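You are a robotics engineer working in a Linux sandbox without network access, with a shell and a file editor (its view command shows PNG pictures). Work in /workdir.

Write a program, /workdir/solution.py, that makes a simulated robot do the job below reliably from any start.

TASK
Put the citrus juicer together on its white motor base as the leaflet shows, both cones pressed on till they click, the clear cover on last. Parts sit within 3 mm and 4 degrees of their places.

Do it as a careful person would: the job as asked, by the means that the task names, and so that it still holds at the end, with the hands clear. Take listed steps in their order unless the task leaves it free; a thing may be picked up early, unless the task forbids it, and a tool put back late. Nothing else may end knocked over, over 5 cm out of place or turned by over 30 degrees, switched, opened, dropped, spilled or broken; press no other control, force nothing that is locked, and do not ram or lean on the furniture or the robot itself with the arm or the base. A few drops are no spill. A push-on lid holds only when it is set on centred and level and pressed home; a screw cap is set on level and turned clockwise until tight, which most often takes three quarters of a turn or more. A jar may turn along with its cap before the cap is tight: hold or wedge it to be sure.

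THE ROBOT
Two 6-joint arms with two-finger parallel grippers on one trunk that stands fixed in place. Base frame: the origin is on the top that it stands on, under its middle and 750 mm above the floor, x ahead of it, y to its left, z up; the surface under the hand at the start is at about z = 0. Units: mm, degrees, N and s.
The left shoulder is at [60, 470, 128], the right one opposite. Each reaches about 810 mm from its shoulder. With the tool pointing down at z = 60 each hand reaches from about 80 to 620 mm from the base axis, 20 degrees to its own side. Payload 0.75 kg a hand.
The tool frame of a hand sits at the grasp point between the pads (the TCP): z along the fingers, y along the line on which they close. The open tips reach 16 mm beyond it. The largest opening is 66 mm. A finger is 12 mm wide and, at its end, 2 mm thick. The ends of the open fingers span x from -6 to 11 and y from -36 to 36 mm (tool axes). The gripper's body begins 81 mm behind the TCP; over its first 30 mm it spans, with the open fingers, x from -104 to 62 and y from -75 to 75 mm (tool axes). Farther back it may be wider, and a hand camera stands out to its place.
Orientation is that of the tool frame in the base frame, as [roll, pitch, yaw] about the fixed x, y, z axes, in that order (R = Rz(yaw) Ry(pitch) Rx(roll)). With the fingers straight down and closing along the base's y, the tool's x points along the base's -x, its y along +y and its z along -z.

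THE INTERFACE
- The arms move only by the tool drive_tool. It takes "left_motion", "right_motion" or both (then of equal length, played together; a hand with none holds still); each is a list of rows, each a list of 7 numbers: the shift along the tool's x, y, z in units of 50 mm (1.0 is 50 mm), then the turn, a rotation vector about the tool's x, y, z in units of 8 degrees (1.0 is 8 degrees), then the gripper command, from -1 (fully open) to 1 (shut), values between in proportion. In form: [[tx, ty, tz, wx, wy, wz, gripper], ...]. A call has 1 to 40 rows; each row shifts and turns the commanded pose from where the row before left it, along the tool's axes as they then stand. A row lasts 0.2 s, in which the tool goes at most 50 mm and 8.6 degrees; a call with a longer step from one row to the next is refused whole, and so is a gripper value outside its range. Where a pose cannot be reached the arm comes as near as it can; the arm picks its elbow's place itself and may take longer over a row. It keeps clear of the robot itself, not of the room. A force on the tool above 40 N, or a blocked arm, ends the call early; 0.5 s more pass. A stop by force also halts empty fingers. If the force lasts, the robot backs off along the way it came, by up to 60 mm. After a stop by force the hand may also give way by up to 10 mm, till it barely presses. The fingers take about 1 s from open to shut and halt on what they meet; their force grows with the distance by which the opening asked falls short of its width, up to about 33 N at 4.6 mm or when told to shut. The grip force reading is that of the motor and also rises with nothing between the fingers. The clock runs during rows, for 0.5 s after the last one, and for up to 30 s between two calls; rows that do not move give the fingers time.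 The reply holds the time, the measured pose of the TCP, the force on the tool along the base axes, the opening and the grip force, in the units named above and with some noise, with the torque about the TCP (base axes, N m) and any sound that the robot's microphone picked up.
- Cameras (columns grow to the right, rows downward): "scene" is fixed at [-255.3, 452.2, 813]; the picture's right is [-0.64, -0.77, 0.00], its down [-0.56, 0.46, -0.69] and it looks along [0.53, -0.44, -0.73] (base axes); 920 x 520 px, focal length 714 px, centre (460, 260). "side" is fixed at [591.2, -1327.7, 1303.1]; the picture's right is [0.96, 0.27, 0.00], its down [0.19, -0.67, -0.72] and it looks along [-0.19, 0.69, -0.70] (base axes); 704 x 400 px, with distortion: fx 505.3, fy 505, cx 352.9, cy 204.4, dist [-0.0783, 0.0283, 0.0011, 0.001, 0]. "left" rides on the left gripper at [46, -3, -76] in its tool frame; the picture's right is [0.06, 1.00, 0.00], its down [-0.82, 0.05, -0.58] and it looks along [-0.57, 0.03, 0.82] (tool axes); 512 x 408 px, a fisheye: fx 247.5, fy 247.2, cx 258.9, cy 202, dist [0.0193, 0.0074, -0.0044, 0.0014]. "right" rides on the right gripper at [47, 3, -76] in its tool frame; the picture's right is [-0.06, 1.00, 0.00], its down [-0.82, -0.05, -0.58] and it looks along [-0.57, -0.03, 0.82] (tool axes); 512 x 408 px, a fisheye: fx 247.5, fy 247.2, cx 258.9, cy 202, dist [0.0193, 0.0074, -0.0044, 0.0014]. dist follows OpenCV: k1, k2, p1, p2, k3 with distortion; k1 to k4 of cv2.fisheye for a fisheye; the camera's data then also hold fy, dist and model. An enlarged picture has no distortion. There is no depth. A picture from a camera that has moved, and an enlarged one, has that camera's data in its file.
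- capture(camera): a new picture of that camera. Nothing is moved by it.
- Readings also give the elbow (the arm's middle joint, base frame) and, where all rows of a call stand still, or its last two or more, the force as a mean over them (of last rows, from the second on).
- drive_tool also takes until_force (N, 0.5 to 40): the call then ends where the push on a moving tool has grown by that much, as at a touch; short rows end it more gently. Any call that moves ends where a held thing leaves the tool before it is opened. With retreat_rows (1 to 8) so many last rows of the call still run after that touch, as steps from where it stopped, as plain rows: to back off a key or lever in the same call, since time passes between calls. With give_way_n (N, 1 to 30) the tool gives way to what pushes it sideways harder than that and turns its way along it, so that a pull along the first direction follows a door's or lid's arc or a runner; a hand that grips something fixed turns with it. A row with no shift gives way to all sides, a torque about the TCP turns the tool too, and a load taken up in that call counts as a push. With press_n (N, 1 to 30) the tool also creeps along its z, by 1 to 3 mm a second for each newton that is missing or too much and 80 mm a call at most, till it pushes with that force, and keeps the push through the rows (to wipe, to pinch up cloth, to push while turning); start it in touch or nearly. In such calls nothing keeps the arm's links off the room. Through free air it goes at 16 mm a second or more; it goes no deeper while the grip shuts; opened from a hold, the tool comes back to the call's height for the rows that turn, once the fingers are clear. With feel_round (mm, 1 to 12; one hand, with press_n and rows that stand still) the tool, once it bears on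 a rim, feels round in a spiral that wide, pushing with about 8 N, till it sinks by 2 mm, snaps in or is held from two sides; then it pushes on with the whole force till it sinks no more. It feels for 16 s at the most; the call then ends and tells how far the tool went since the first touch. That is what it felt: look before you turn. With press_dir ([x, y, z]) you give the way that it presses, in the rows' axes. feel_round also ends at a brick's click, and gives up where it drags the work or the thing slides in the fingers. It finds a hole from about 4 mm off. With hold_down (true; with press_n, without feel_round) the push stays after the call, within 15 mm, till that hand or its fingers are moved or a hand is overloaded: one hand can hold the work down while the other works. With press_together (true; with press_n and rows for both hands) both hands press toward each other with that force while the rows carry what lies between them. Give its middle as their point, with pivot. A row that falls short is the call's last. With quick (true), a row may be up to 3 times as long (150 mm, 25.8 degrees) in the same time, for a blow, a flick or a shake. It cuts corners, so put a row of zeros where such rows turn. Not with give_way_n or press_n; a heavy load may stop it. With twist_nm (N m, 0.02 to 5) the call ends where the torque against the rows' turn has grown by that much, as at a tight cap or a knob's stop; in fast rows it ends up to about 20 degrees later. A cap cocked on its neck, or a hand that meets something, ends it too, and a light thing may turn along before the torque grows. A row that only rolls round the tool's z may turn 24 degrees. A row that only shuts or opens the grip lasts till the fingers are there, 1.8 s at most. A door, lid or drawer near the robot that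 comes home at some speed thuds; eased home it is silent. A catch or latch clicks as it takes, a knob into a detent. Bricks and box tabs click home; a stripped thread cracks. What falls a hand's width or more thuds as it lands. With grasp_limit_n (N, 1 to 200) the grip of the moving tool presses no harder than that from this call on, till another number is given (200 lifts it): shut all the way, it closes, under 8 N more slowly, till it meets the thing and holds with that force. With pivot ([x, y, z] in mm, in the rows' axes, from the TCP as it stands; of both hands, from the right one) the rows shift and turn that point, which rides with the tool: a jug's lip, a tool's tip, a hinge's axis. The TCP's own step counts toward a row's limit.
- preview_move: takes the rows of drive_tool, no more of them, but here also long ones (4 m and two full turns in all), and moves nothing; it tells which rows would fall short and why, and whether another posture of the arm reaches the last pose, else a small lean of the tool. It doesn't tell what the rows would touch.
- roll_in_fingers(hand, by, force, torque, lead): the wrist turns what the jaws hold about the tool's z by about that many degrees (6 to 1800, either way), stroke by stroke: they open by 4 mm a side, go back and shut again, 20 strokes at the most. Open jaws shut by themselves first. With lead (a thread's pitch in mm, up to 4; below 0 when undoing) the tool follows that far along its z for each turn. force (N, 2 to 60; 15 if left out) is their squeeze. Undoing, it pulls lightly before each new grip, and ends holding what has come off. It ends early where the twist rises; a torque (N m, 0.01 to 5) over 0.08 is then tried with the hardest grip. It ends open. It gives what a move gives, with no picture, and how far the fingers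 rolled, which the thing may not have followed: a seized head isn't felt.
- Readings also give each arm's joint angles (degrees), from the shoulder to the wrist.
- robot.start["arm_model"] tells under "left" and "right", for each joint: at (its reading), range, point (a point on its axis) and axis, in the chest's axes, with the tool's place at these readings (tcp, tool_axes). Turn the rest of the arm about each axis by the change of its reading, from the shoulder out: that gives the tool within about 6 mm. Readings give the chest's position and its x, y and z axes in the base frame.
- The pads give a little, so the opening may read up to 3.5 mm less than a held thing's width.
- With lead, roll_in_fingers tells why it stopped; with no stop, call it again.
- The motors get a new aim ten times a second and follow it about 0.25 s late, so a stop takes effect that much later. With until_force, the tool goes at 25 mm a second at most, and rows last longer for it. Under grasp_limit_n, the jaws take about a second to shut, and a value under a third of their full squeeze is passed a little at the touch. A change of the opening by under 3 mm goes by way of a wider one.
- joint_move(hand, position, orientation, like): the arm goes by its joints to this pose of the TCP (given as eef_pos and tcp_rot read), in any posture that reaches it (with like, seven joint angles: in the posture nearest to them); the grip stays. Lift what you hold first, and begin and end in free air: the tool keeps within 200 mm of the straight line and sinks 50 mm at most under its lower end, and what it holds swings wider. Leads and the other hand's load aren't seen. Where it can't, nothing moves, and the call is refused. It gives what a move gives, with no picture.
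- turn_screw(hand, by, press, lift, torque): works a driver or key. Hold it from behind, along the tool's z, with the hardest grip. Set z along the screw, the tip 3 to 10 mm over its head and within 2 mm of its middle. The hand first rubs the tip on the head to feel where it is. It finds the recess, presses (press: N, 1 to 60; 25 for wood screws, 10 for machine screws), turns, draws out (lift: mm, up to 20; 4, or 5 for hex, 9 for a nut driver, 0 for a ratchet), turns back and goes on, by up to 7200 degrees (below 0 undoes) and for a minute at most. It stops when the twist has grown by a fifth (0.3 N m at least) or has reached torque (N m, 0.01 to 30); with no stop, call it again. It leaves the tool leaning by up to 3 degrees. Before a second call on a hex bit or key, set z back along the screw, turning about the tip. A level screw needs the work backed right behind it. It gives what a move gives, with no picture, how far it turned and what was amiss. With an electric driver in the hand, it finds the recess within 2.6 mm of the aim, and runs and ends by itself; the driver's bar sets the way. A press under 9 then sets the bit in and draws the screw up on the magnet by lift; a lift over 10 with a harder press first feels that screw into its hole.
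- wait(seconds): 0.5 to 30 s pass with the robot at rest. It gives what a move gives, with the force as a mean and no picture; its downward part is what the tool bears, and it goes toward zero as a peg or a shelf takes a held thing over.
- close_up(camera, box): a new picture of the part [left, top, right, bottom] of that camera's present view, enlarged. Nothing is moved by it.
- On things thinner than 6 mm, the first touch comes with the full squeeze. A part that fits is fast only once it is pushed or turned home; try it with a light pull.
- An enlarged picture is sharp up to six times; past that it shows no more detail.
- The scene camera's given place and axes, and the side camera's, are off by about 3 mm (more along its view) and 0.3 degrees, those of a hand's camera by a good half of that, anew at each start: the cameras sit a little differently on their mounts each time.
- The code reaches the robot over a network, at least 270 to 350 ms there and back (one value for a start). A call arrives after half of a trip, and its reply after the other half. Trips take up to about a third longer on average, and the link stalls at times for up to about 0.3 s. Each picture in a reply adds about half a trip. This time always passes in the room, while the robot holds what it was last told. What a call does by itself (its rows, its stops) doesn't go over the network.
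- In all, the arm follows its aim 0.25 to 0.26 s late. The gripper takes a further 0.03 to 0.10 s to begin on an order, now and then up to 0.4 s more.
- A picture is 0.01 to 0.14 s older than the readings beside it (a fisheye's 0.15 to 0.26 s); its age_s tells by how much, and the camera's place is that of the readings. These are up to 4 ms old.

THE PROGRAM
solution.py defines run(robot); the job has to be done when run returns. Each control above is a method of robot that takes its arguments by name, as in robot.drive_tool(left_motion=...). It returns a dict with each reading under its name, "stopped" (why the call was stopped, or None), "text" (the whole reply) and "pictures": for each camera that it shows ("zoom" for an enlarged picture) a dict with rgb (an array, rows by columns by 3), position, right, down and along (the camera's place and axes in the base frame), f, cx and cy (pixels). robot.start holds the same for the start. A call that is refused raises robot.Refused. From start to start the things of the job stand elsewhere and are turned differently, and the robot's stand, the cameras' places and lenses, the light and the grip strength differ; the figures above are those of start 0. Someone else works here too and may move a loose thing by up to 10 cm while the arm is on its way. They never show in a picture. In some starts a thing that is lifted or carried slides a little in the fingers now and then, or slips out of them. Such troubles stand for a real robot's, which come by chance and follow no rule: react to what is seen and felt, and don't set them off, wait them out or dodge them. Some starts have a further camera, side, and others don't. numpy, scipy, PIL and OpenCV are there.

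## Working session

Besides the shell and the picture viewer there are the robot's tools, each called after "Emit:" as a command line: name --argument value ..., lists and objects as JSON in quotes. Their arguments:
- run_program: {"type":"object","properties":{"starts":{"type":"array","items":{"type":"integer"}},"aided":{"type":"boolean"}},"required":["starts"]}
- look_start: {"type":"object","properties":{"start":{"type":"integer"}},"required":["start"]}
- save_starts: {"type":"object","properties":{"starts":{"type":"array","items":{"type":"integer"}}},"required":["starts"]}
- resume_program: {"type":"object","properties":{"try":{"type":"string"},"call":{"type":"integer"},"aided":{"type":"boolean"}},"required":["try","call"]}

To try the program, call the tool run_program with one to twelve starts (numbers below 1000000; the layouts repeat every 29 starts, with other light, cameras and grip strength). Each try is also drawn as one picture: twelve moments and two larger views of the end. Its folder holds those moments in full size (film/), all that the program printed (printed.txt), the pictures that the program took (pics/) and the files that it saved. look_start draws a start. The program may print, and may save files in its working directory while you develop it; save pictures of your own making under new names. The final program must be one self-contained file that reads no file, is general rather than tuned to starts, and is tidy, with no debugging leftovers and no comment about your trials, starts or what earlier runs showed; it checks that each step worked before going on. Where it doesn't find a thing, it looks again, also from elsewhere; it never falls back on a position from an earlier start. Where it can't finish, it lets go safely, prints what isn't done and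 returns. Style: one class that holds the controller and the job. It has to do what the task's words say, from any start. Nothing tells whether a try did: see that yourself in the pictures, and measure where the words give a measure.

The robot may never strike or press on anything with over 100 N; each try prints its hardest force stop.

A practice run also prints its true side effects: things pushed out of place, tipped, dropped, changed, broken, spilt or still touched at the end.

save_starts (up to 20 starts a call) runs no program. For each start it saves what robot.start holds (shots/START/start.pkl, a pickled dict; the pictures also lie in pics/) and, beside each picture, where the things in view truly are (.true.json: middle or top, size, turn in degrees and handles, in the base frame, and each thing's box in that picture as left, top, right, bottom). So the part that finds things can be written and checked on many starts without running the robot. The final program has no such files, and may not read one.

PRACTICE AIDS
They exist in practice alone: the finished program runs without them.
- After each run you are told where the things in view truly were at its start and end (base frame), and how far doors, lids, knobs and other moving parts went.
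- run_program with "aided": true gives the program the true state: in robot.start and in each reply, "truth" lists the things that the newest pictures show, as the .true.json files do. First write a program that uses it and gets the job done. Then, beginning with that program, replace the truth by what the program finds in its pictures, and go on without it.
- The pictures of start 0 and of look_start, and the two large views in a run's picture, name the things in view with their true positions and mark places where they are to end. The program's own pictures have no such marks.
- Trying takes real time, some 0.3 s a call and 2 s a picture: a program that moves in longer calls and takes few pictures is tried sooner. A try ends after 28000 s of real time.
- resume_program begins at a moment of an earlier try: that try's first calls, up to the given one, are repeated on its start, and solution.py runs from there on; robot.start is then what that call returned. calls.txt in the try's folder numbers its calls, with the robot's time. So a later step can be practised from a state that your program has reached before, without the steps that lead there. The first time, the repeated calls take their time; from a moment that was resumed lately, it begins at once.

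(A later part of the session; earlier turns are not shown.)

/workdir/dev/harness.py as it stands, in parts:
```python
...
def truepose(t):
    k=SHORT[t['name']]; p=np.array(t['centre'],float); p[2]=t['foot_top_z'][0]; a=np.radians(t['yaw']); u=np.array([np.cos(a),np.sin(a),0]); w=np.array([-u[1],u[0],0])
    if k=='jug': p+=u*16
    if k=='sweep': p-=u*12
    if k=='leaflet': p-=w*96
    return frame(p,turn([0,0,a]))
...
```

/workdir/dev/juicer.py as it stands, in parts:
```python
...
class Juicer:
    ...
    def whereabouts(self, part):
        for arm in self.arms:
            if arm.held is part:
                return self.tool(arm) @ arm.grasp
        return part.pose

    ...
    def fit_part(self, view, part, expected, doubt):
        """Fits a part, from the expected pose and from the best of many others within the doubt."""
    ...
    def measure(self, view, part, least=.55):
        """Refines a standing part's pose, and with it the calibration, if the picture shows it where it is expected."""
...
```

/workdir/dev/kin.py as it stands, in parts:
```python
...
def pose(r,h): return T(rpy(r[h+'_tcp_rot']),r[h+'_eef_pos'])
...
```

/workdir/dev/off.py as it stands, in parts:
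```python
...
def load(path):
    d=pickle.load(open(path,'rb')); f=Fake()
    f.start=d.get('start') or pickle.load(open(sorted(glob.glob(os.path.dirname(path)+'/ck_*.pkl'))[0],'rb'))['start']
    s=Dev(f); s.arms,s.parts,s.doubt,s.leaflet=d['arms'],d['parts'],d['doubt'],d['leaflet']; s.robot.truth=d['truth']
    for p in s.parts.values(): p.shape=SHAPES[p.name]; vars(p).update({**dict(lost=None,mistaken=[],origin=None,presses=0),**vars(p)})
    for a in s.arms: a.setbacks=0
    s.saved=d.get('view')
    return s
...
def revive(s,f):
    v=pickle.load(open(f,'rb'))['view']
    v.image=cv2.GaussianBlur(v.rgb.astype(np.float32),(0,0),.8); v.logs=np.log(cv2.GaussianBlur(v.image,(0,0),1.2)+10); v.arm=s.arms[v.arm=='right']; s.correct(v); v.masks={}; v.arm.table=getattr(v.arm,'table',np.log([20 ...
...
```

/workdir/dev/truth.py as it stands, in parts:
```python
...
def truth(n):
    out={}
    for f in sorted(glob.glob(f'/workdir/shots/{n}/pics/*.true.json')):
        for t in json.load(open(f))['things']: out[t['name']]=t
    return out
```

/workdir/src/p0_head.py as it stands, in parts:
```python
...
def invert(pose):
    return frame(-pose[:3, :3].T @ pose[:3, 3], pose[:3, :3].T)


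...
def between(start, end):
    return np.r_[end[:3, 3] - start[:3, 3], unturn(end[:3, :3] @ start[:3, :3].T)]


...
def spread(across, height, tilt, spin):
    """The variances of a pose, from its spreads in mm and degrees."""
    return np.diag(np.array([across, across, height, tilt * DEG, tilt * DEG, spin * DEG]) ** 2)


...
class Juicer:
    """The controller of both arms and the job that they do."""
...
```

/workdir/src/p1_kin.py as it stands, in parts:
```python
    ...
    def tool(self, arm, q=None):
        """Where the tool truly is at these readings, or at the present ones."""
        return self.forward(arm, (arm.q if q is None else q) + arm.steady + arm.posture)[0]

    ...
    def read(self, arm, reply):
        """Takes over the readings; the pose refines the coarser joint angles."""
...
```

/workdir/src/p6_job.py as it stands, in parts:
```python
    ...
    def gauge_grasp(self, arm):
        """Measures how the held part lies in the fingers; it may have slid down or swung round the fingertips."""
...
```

View /workdir/pics/m.png

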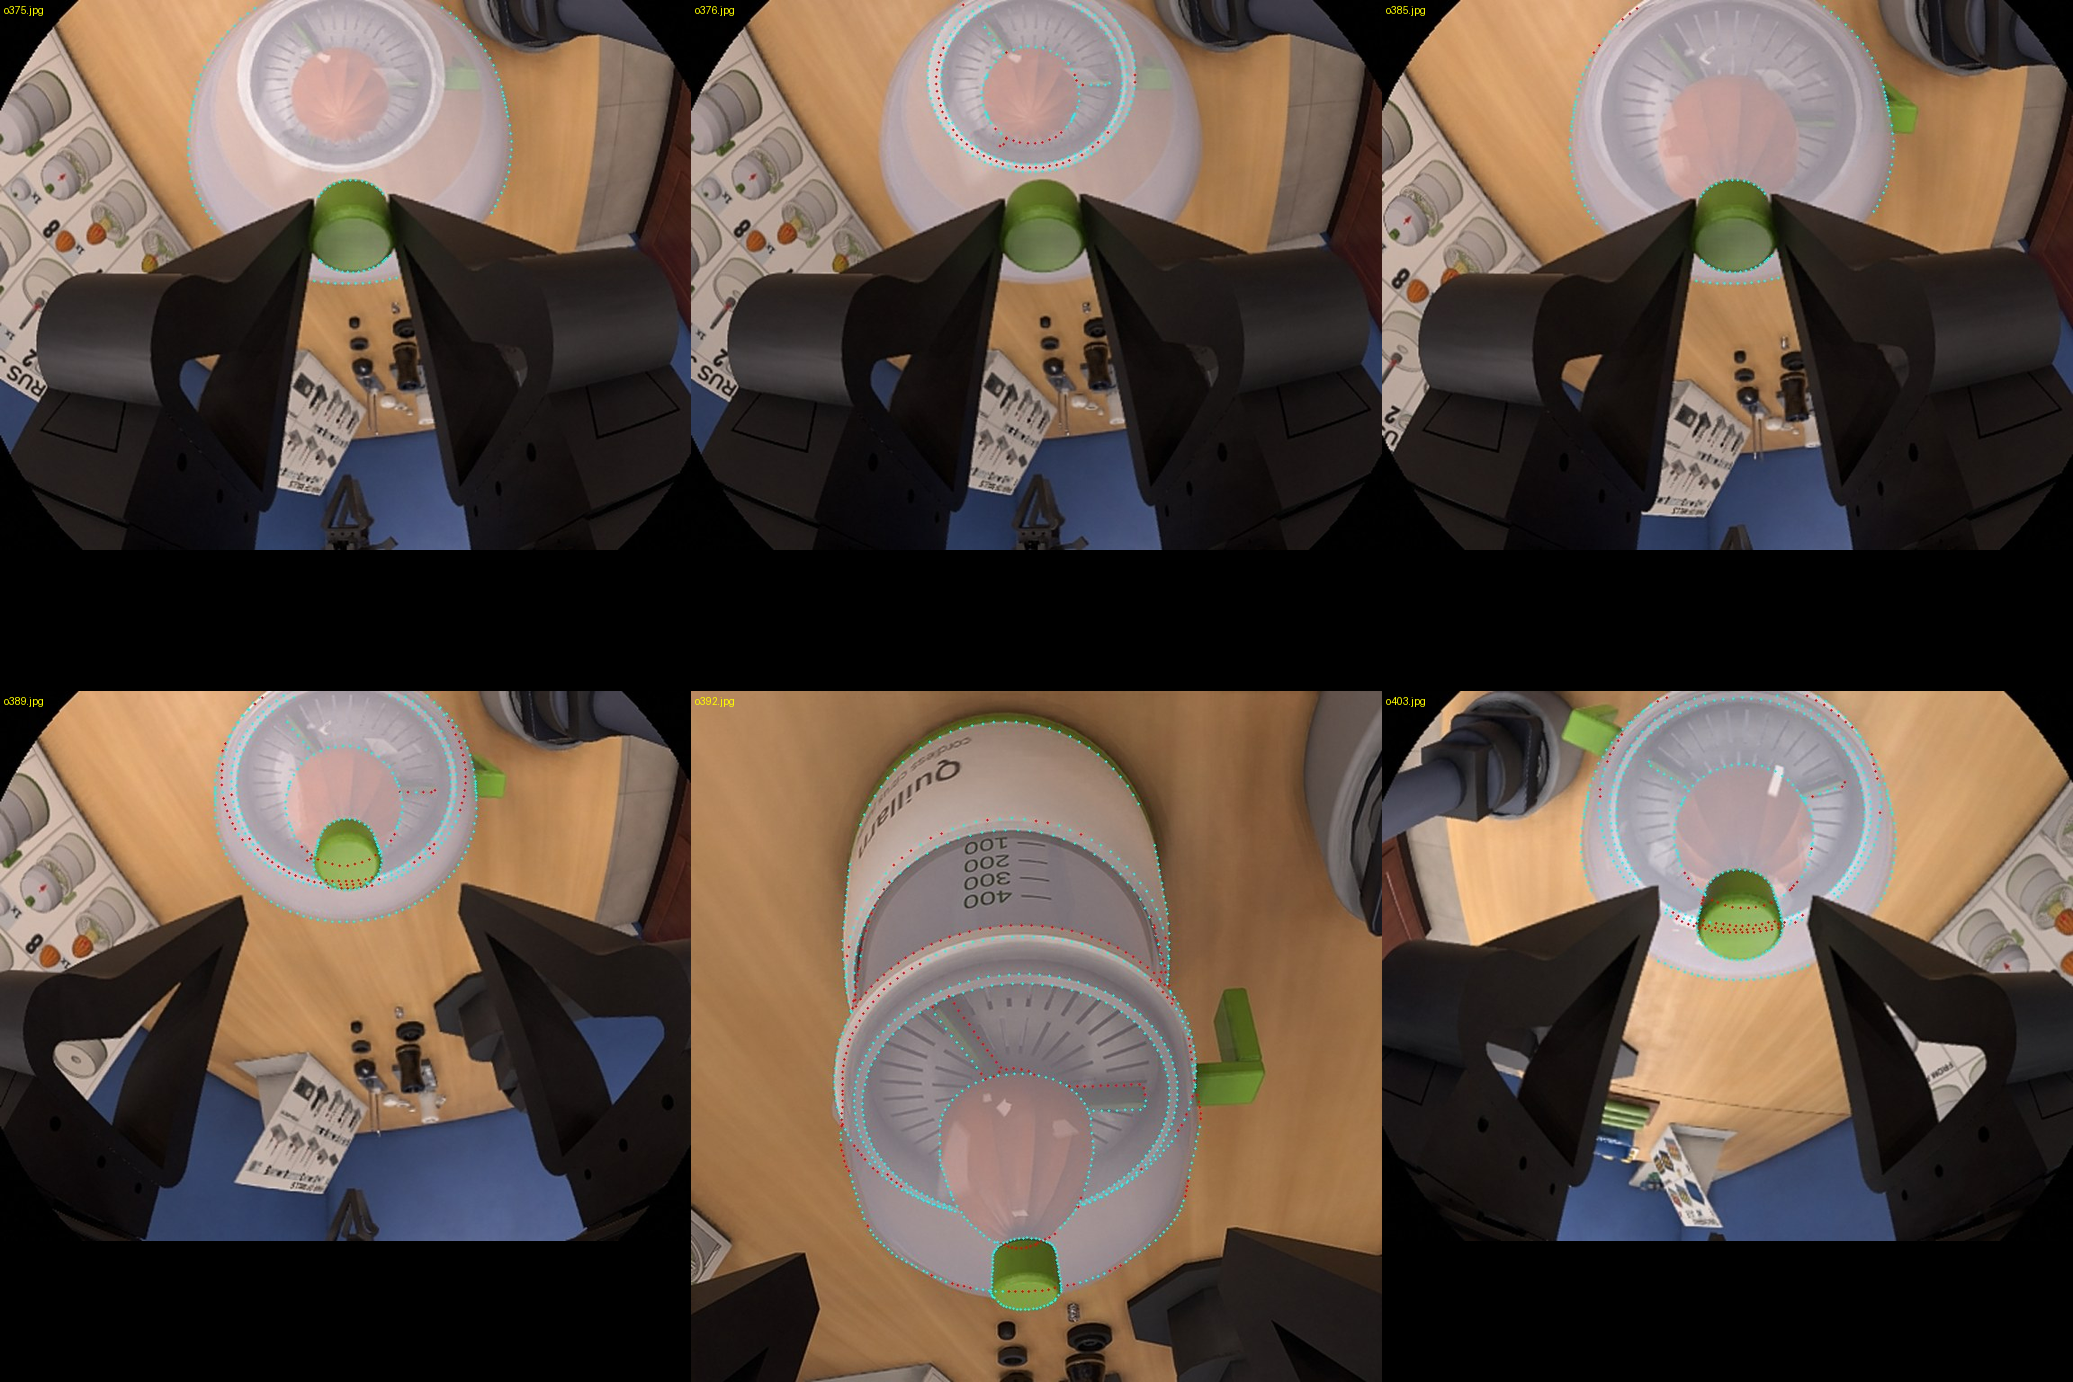

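```bash
cd /workdir/dev; export OMP_NUM_THREADS=1; cat > t_cov2.py <<'E'
from off import *
import re
rows=[]
for f in sorted(glob.glob('/workdir/runs/0[23]*/log.txt')):
    if os.path.basename(os.path.dirname(f))[:3] not in('020','026','029','030','031'): continue
    L=open(f).read().split('\n'); d=os.path.dirname(f)
    for i,l in enumerate(L):
        if 'release cover' in l:
            g=[x for x in L[:i] if 'gauge cover' in x][-1]; n=int(g[1:].split()[0]); p=d+'/v%03d.pkl'%n
            s=load(p); s.verbose=0; s.overlay=lambda *a:None; s.note=lambda *a:None; v=revive(s,p); arm=v.arm; s.photograph=lambda *a,**k:v
            T={k:truepose(t)[:3,3] for k,t in s.robot.truth.items()}; st=s.parts['strainer']
            r=s.fit_part(v,arm.held,s.whereabouts(arm.held),spread(1.5,1.5,1,3)); arm.grasp=invert(s.tool(arm))@r.pose
            e=lambda k:(s.whereabouts(s.parts[k])[:3,3]-T[k])[:2]
            a=e('cover')-e('base'); a2=e('cover')-e('strainer')
            r=s.fit_part(v,st,st.pose,spread(3,1,.3,3)); direct=e('cover')-(r.pose[:3,3]-T['strainer'])[:2]
            r2=s.measure(v,st,.6); s.measure(v,s.parts['large cone'],.68)
            b=e('cover')-e('base'); b2=e('cover')-e('strainer')
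            print(d[-11:],arm.name[0],'vs base',a,'->',b,' vs strainer',a2,'->',b2,'direct',direct,'%.2f %d'%(r2.share,r2.count),flush=True); rows.append([a,b,a2,b2,direct])
print(np.sqrt((np.array(rows)**2).sum(2).mean(0))*10)
E
python3 t_cov2.py
```

```text
020_start40 r vs base [-0.7  1.1] -> [-0.7  1.1]  vs strainer [-0.5  1.6] -> [-0.5  1.7] direct [-0.5  1.8] 0.77 182
020_start41 r vs base [0.2 1.1] -> [0.2 1.2]  vs strainer [0.3 0.2] -> [0.3 0.4] direct [0.4 0.4] 0.70 171
020_start45 r vs base [0.6 1.1] -> [0.6 1. ]  vs strainer [0.3 0.5] -> [0.3 0.4] direct [0.3 0.3] 0.64 155
020_start46 r vs base [1.3 1.2] -> [1.3 0.9]  vs strainer [0.6 1.2] -> [0.6 0.8] direct [0.6 0.8] 0.70 174
020_start47 r vs base [0.5 2.1] -> [0.5 2.1]  vs strainer [0.2 1.9] -> [0.2 1.9] direct [-0.6  1.5] 0.26 60
020_start49 r vs base [-0.5  1.1] -> [-0.5  1.3]  vs strainer [ 0.4 -0.2] -> [0.4 0.1] direct [0.4 0.4] 0.75 181
020_start50 r vs base [0.2 1.4] -> [0.1 1. ]  vs strainer [-0.1  1.7] -> [-0.2  1.2] direct [-0.2  1.2] 0.74 182
026_start46 r vs base [0.8 1.1] -> [0.9 0.8]  vs strainer [0.2 0.7] -> [0.3 0.3] direct [0.4 0.3] 0.69 171
026_start51 r vs base [-0.6 -0. ] -> [-0.4  0.1]  vs strainer [-0.  -1.2] -> [ 0.2 -0.9] direct [ 0.2 -0.8] 0.72 158
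029_start56 r vs base [-0.3  0.5] -> [-0.4  0.5]  vs strainer [0.8 1.2] -> [0.7 1.3] direct [0.6 1.4] 0.76 178
029_start57 r vs base [-0.1  1.2] -> [-0.   1.2]  vs strainer [-0.3  0.6] -> [-0.2  0.6] direct [-0.2  0.6] 0.76 184
029_start57 r vs base [0.4 1.2] -> [0.3 1.4]  vs strainer [1.4 1.1] -> [1.3 1.3] direct [1.1 1.5] 0.73 178
029_start58 r vs base [-0.2  1.4] -> [-0.1  1.2]  vs strainer [-0.7  0.5] -> [-0.6  0.3] direct [-0.5  0.3] 0.67 165
029_start59 r vs base [0.7 1. ] -> [0.8 1.5]  vs strainer [-0.1  0. ] -> [0.2 0.8] direct [0.3 1. ] 0.63 142
029_start59 l vs base [ 0.7 -0.7] -> [ 0.6 -1.1]  vs strainer [0.5 0.2] -> [ 0.3 -0.4] direct [ 0.2 -0.9] 0.72 179
029_start60 r vs base [-0.4  0.6] -> [-0.3  0.8]  vs strainer [-0.2 -0.7] -> [-0.1 -0.6] direct [ 0.1 -0.2] 0.52 122
029_start61 r vs base [-0.6  0.4] -> [-0.3  0.6]  vs strainer [-0.5  0.4] -> [-0.2  0.6] direct [-0.2  0.8] 0.69 169
029_start61 r vs base [-0.1  0.5] -> [-0.4  0.7]  vs strainer [ 0.3 -0.1] -> [-0.   0.2] direct [-0.2  0.5] 0.69 170
029_start61 r vs base [-1.3 -0.1] -> [-1.2 -0. ]  vs strainer [-0.1  0.8] -> [-0.   0.8] direct [-0.   0.8] 0.73 180
029_start61 r vs base [-0.7  1.2] -> [-0.6  1.2]  vs strainer [-1.1  1.6] -> [-1.   1.6] direct [-0.8  1.6] 0.67 166
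029_start62 r vs base [ 0.9 -0.1] -> [ 1.  -0.1]  vs strainer [-0.1 -0.3] -> [ 0.  -0.3] direct [ 0.  -0.3] 0.74 179
029_start63 r vs base [-0.1  0.2] -> [-0.1  0.2]  vs strainer [-0.6  0.1] -> [-0.7  0. ] direct [-0.7  0. ] 0.60 147
029_start65 r vs base [-1.   0.1] -> [-1.   0.1]  vs strainer [-0.5 -0.4] -> [-0.4 -0.3] direct [-0.5 -0.3] 0.69 167
029_start65 r vs base [-0.4  0.1] -> [-0.4  0.2]  vs strainer [0.1 0.8] -> [0.2 0.8] direct [-0.1  0.5] 0.59 138
029_start66 r vs base [-0.   0.8] -> [-0.   0.5]  vs strainer [-0.6  0.8] -> [-0.6  0.5] direct [-0.6  0.5] 0.64 149
029_start67 r vs base [0.1 1. ] -> [0.3 0.5]  vs strainer [-0.5  1.3] -> [-0.3  0.6] direct [-0.3  0.5] 0.63 140
030_start57 r vs base [ 0.3 -1.6] -> [ 0.2 -1.5]  vs strainer [-0.7  0.4] -> [-0.8  0.5] direct [-0.8  0.4] 0.74 180
030_start57 r vs base [0.8 0.2] -> [1.1 0.6]  vs strainer [ 0.6 -0.4] -> [0.8 0.1] direct [1.1 0.7] 0.73 179
030_start66 r vs base [-0.8  1.5] -> [-1.3  1.3]  vs strainer [0.2 0.5] -> [-0.3  0.3] direct [-0.4  0.3] 0.63 154
031_start57 r vs base [ 0.7 -0.4] -> [ 0.6 -0.3]  vs strainer [-0.3 -0.5] -> [-0.3 -0.4] direct [-0.4 -0.4] 0.80 194
031_start58 r vs base [ 0.3 -0.5] -> [ 0.9 -0.9]  vs strainer [-0.8  0.4] -> [-0.2  0.1] direct [0.2 0. ] 0.66 168
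031_start58 r vs base [-0.3 -0.1] -> [-0.3  0. ]  vs strainer [ 0.2 -0. ] -> [0.2 0.1] direct [0.2 0.2] 0.67 169
031_start61 r vs base [-0.9  0.5] -> [-0.9  0.8]  vs strainer [-0.3  0.3] -> [-0.3  0.7] direct [-0.3  0.8] 0.71 175
031_start62 r vs base [1.6 0.2] -> [1.9 0.4]  vs strainer [-0.4 -0.5] -> [-0.  -0.2] direct [-0.1 -0.1] 0.74 170
031_start62 l vs base [ 1.  -0.4] -> [ 1.  -0.9]  vs strainer [1.3 1.8] -> [1.2 1.2] direct [1.2 0.5] 0.80 195
031_start62 l vs base [ 0.6 -0.8] -> [ 0.4 -0.7]  vs strainer [ 0.7 -0.8] -> [ 0.5 -0.8] direct [ 0.3 -0.8] 0.86 207
031_start63 r vs base [-0.3 -0.6] -> [-0.2 -0.6]  vs strainer [-0.4  0.5] -> [-0.2  0.5] direct [-0.2  0.5] 0.72 178
031_start63 r vs base [-0.3  0.2] -> [-0.4  0.2]  vs strainer [0.1 0.6] -> [-0.1  0.6] direct [-0.2  0.5] 0.66 162
031_start64 r vs base [1.2 0.9] -> [1.  1.1]  vs strainer [0.7 0.7] -> [0.5 0.8] direct [0.5 0.8] 0.71 170
[11.4 11.8 10.3  9.3  9.2]
```

```bash
cd /workdir/dev; export OMP_NUM_THREADS=1; cat > t_cov3.py <<'E'
from off import *
import re
for d in ('031_start62','031_start64','031_start61','031_start58'):
    d='/workdir/runs/'+d
    for l in open(d+'/log.txt'):
        if 'gauge cover' in l or 'gauge spindle' in l:
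            n=int(l[1:].split()[0]); p=d+'/v%03d.pkl'%n
            s=load(p); s.verbose=0; s.overlay=lambda *a:None; s.note=lambda *a:None; v=revive(s,p); arm=v.arm; s.photograph=lambda *a,**k:v
            T=truepose(s.robot.truth[arm.held.name])[:3,3]
            r=s.fit_part(v,arm.held,s.whereabouts(arm.held),spread(1.5,1.5,1,3)); e0=s.whereabouts(arm.held)[:3,3]-T
            Juicer.gauge_grasp(s,arm)
            print(d[-2:],n,arm.held.name,'view-arm',between(s.tool(arm),s.tool(arm,v.q))*[1,1,1,57,57,57],'before',e0,'fit',r.pose[:3,3]-T,r.pose[:2,2]*57,'gauge',s.whereabouts(arm.held)[:3,3]-T,s.whereabouts(arm.held)[:2,2]*57,'base',(s.parts['base'].pose[:3,3]-truepose(s.robot.truth['base'])[:3,3])[:2])
E
python3 t_cov3.py
```

```text
62 36 spindle view-arm [-1.1 -0.3  0.5  0.   0.  -0. ] before [ 3.8 -0.5 -0.2] fit [3.4 0.1 0.6] [0.5 0.6] gauge [4.5 0.3 0.5] [0.4 0.5] base [3.  0.8]
62 38 spindle view-arm [-1.2 -0.6  0.3  0.   0.   0. ] before [5.6 1.1 2.3] fit [4.3 0.4 1.2] [ 0.  -0.3] gauge [5.5 1.  1.1] [-0.  -0.3] base [3.  0.8]
62 48 spindle view-arm [-1.2 -1.1  0.1 -0.   0.  -0. ] before [4.5 1.3 1.6] fit [3.  1.  1.9] [ 0.2 -0.2] gauge [3.5 0.  1.7] [0.7 1.1] base [3.2 1. ]
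62 62 spindle view-arm [-1.1 -0.6 -0.1 -0.1  0.  -0. ] before [4.5 1.1 1.4] fit [3.9 1.1 1.5] [-0.1  0.6] gauge [ 4.2 -1.1  1.5] [0.4 2.6] base [3.3 0.9]
62 87 spindle view-arm [-1.1 -0.8  0.1 -0.1  0.1 -0. ] before [4.1 1.9 0.9] fit [4.1 2.2 0.3] [-0.8 -0.5] gauge [5.3 3.  0.8] [-1. -1.] base [3.3 0.9]
62 373 cover view-arm [-0.2 -1.8 -0.1 -0.1 -0.  -0. ] before [ 6.1 -1.3  3.3] fit [ 5.5 -1.3  3.6] [-0.5 -0.4] gauge [1.8 2.2 4. ] [ 2.9 -2.1] base [ 3.1 -0.7]
62 375 cover view-arm [-1.3 -0.7  0.2  0.   0.1  0. ] before [5.7 0.1 0.3] fit [ 4.3 -0.6  0.6] [-0.1  0.2] gauge [ 5.6 -0.   0.4] [-0.1  0.3] base [ 3.1 -0.7]
62 385 cover view-arm [-1.3 -0.9 -0.1 -0.   0.   0. ] before [ 5.9  0.3 -0.1] fit [ 4.7 -0.6 -0.3] [-0.1 -0.2] gauge [ 5.9  0.3 -0.1] [-0.1 -0.1] base [ 3.1 -0.7]
62 405 cover view-arm [-0.9 -0.2  0.1  0.   0.   0. ] before [ 5.  -0.3 -0.4] fit [ 5.  -0.4 -0.4] [ 0.2 -0. ] gauge [ 5.8 -0.1 -0.4] [0.1 0. ] base [ 4.4 -0. ]
62 410 cover view-arm [-0.5 -0.4  0.1  0.  -0.1  0. ] before [ 5.2 -0.1  0.8] fit [ 4.8 -0.5  0.9] [-0.4  0.1] gauge [ 5.2 -0.1  0.8] [-0.3  0.1] base [ 4.4 -0. ]
62 411 cover view-arm [-0.5 -0.5  0.2 -0.  -0.1  0. ] before [ 5.2 -0.1  0.8] fit [ 4.9 -0.6  1.1] [-0.4  0.1] gauge [ 5.2 -0.1  0.8] [-0.3  0.1] base [ 4.4 -0. ]
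62 415 cover view-arm [-0.4 -0.4 -0.1  0.   0.   0.1] before [ 5.9 -0.2  0.2] fit [ 5.4 -0.4  0.1] [-0.1  0.1] gauge [ 5.8 -0.   0.2] [-0.1  0.1] base [ 4.4 -0. ]
62 433 cover view-arm [-0.4 -0.4  0.2  0.  -0.   0. ] before [ 4.3 -0.  -0.3] fit [ 4.9 -0.7 -0.1] [ 0.1 -0. ] gauge [ 5.3 -0.4 -0.3] [0.1 0. ] base [ 4.5 -0.3]
62 438 cover view-arm [-0.2 -0.2 -0.2  0.   0.   0.1] before [ 5.2 -0.3  0.6] fit [ 4.9 -0.3  0.4] [ 0.1 -0.1] gauge [ 5.1 -0.2  0.6] [ 0.1 -0.1] base [ 4.5 -0.3]
62 439 cover view-arm [-0.1 -0.3 -0.2  0.   0.   0.1] before [ 5.1 -0.2  0.6] fit [ 5.  -0.4  0.4] [ 0.1 -0.2] gauge [ 5.1 -0.2  0.6] [ 0.1 -0.1] base [ 4.5 -0.3]
62 442 cover view-arm [-0.2 -0.4 -0.   0.  -0.   0. ] before [ 5.2 -0.7 -0. ] fit [ 5.1 -1.1 -0. ] [ 0.1 -0.3] gauge [ 5.3 -0.8 -0. ] [ 0.1 -0.2] base [ 4.5 -0.3]
64 50 spindle view-arm [-0.3 -0.5 -0.  -0.1 -0.  -0. ] before [ 6.2 -1.9 -0.6] fit [ 5.3 -2.7  0.1] [ 0.4 -0.6] gauge [ 5.5 -2.1  0. ] [ 0.5 -0.7] base [ 4.9 -3.9]
64 52 spindle view-arm [-0.3 -0.5  0.  -0.1 -0.1  0. ] before [ 5.4 -3.  -1. ] fit [ 4.8 -3.8 -0.8] [-0.3  0.7] gauge [ 5.  -3.2 -0.9] [-0.3  0.7] base [ 4.9 -3.9]
64 64 spindle view-arm [-0.4 -0.3  0.  -0.  -0.   0. ] before [ 6.9 -2.9 -0.2] fit [ 6.7 -3.3 -0.1] [-0.4 -0. ] gauge [ 7.  -2.9 -0.1] [-0.3 -0. ] base [ 5.4 -2.9]
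64 365 cover view-arm [ 0.2  0.   0.1  0.   0.  -0. ] before [ 9.4 -0.8  0.2] fit [ 9.7 -1.4  0.4] [-0.1 -0.1] gauge [ 9.6 -1.5  0.3] [-0.2  0. ] base [ 6.7 -1.1]
64 367 cover view-arm [-0.9  0.2 -0.2 -0.   0.1 -0. ] before [ 8.6 -2.2  0.6] fit [ 7.6 -2.   0.4] [0.2 0.4] gauge [ 8.6 -2.2  0.5] [0.2 0.4] base [ 6.7 -1.1]
64 381 cover view-arm [-0.7  0.1 -0.3 -0.   0.  -0. ] before [ 8.8 -0.3 -0.2] fit [ 8.  -0.2 -0.5] [-0.1 -0.3] gauge [ 8.7 -0.3 -0.3] [-0.1 -0.3] base [ 6.7 -1.1]
61 51 spindle view-arm [ 0.5 -0.5  0.3  0.1  0.   0. ] before [ 0.1  4.5 -0.4] fit [-1.5  4.   0.2] [1.3 1.1] gauge [-2.   4.3 -0.3] [1.4 1.3] base [0.5 1.7]
61 53 spindle view-arm [ 0.6 -0.4 -0.   0.1  0.1 -0. ] before [ 0.8  3.3 -0.5] fit [ 1.3  2.8 -0.5] [ 0.1 -0.7] gauge [ 0.9  3.1 -0.4] [-0.1 -0.6] base [0.5 1.7]
61 69 spindle view-arm [ 0.7 -0.5  0.   0.1  0.1 -0. ] before [ 0.5  3.1 -0. ] fit [ 1.4  3.1 -0.1] [-0.3 -0.4] gauge [ 0.8  3.5 -0. ] [-0.4 -0.5] base [1.1 1.9]
61 335 cover view-arm [-0.2  0.1  0.1  0.  -0.  -0. ] before [8.7 6.7 0.1] fit [8.9 6.7 0.9] [-0.3 -0.1] gauge [9.1 6.5 0.8] [-0.4 -0.1] base [0.6 3.6]
61 338 cover view-arm [ 0.7 -0.3  0.2  0.1  0.1 -0. ] before [-1.   3.6  0.2] fit [-0.5  3.3  0.5] [0.3 0.3] gauge [-1.1  3.4  0.3] [0.2 0.4] base [0.6 3.6]
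61 351 cover view-arm [ 0.7 -0.3 -0.   0.1  0.1 -0. ] before [-0.8  4.4 -0.6] fit [-0.3  4.1 -0.6] [-0.  -0.2] gauge [-0.9  4.2 -0.6] [-0.1 -0.1] base [0.6 3.6]
58 35 spindle view-arm [-0.8  1.1 -0.1  0.   0.1 -0. ] before [-0.3 -1.3  0.1] fit [-1.3 -0.6  0.3] [0.  0.8] gauge [-0.4 -1.7  0.3] [-0.   0.8] base [-0.5  0.1]
58 37 spindle view-arm [-1.2  1.  -0.2 -0.1  0.1 -0. ] before [-0.4  1.4  0.9] fit [-1.9  2.2  0.8] [ 0.4 -0.6] gauge [-0.5  1.4  0.8] [ 0.3 -0.6] base [-0.5  0.1]
58 59 spindle view-arm [-1.2  1.2 -0.1  0.   0.1 -0.1] before [-0.8  0.6  0.4] fit [-1.1  0.6  0.5] [-0.3  0.3] gauge [-1.5  1.1  0.4] [ 0.6 -0.6] base [-0.9  0.2]
58 320 cover view-arm [-0.3  0.8  0.7 -0.  -0.  -0. ] before [-3.4 -0.7  0.2] fit [-3.4  0.6  1.2] [0.  0.2] gauge [-3.1 -0.1  0.6] [-0.   0.1] base [-4.1  2.5]
58 322 cover view-arm [-1.2  0.8 -0.  -0.1  0.1 -0. ] before [-2.4  0.7  1.1] fit [-3.7  1.4  1. ] [0.1 0.4] gauge [-2.4  0.7  1.1] [0.1 0.3] base [-4.1  2.5]
58 336 cover view-arm [-1.   1.2 -0.  -0.   0.1 -0. ] before [-2.4  1.6 -0. ] fit [-3.7  1.9  0.1] [-0.2 -0.2] gauge [-2.7  0.7  0. ] [-0.1 -0.1] base [-4.1  2.5]
58 356 cover view-arm [-1.3  1.  -0.3 -0.1  0.1 -0. ] before [-3.9  1.8 -0.3] fit [-4.1  1.9 -0.3] [0.1 0. ] gauge [-2.5  1.  -0. ] [-0.2  0. ] base [-3.2  1.3]
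58 362 cover view-arm [-1.3  1.1 -0.1 -0.   0.1  0. ] before [-2.6  0.3  0. ] fit [-4.   1.5  0. ] [-0.1 -0. ] gauge [-2.6  0.5  0.1] [-0.2 -0.2] base [-3.2  1.3]
58 363 cover view-arm [-1.   1.3  0.1  0.   0.1  0. ] before [-2.6  0.5  0.1] fit [-3.7  1.7  0.2] [-0.1 -0.1] gauge [-2.6  0.5  0.1] [-0.1 -0.2] base [-3.2  1.3]
58 367 cover view-arm [-1.   0.9 -0.  -0.   0.1 -0. ] before [-2.4  0.2 -0.1] fit [-3.4  1.2 -0.1] [-0.1  0.3] gauge [-2.3  0.5 -0.1] [-0.2  0.2] base [-3.2  1.3]
```

```bash
cd /workdir; ls src dev; wc -l src/*
```

```text
dev:
__pycache__
an1.py
ctl.py
ed.py
fing.py
fit.py
fr.py
fr2.py
fr3.py
gb.py
geo.py
harness.py
juicer.py
kfit.py
kfit0.py
kin.py
mont.py
off.py
raw.py
rect.py
show.py
sol_dev.py
sol_dropper.py
sol_shifter.py
st.py
t1.py
t_cand.py
t_cone.py
t_cone2.py
t_cov.py
t_cov2.py
t_cov3.py
t_g.py
t_g2.py
t_gb.py
t_gb2.py
t_lie.py
t_lie2.py
t_lost.py
t_yaw.py
t_yaw2.py
truth.py
vis.py

src:
p0_head.py
p1_kin.py
p2_motion.py
p3_vision.py
p4_plan.py
p5_search.py
p6_job.py
p9_tail.py
  184 src/p0_head.py
   71 src/p1_kin.py
  146 src/p2_motion.py
  382 src/p3_vision.py
  146 src/p4_plan.py
  213 src/p5_search.py
  289 src/p6_job.py
    3 src/p9_tail.py
 1434 total
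```

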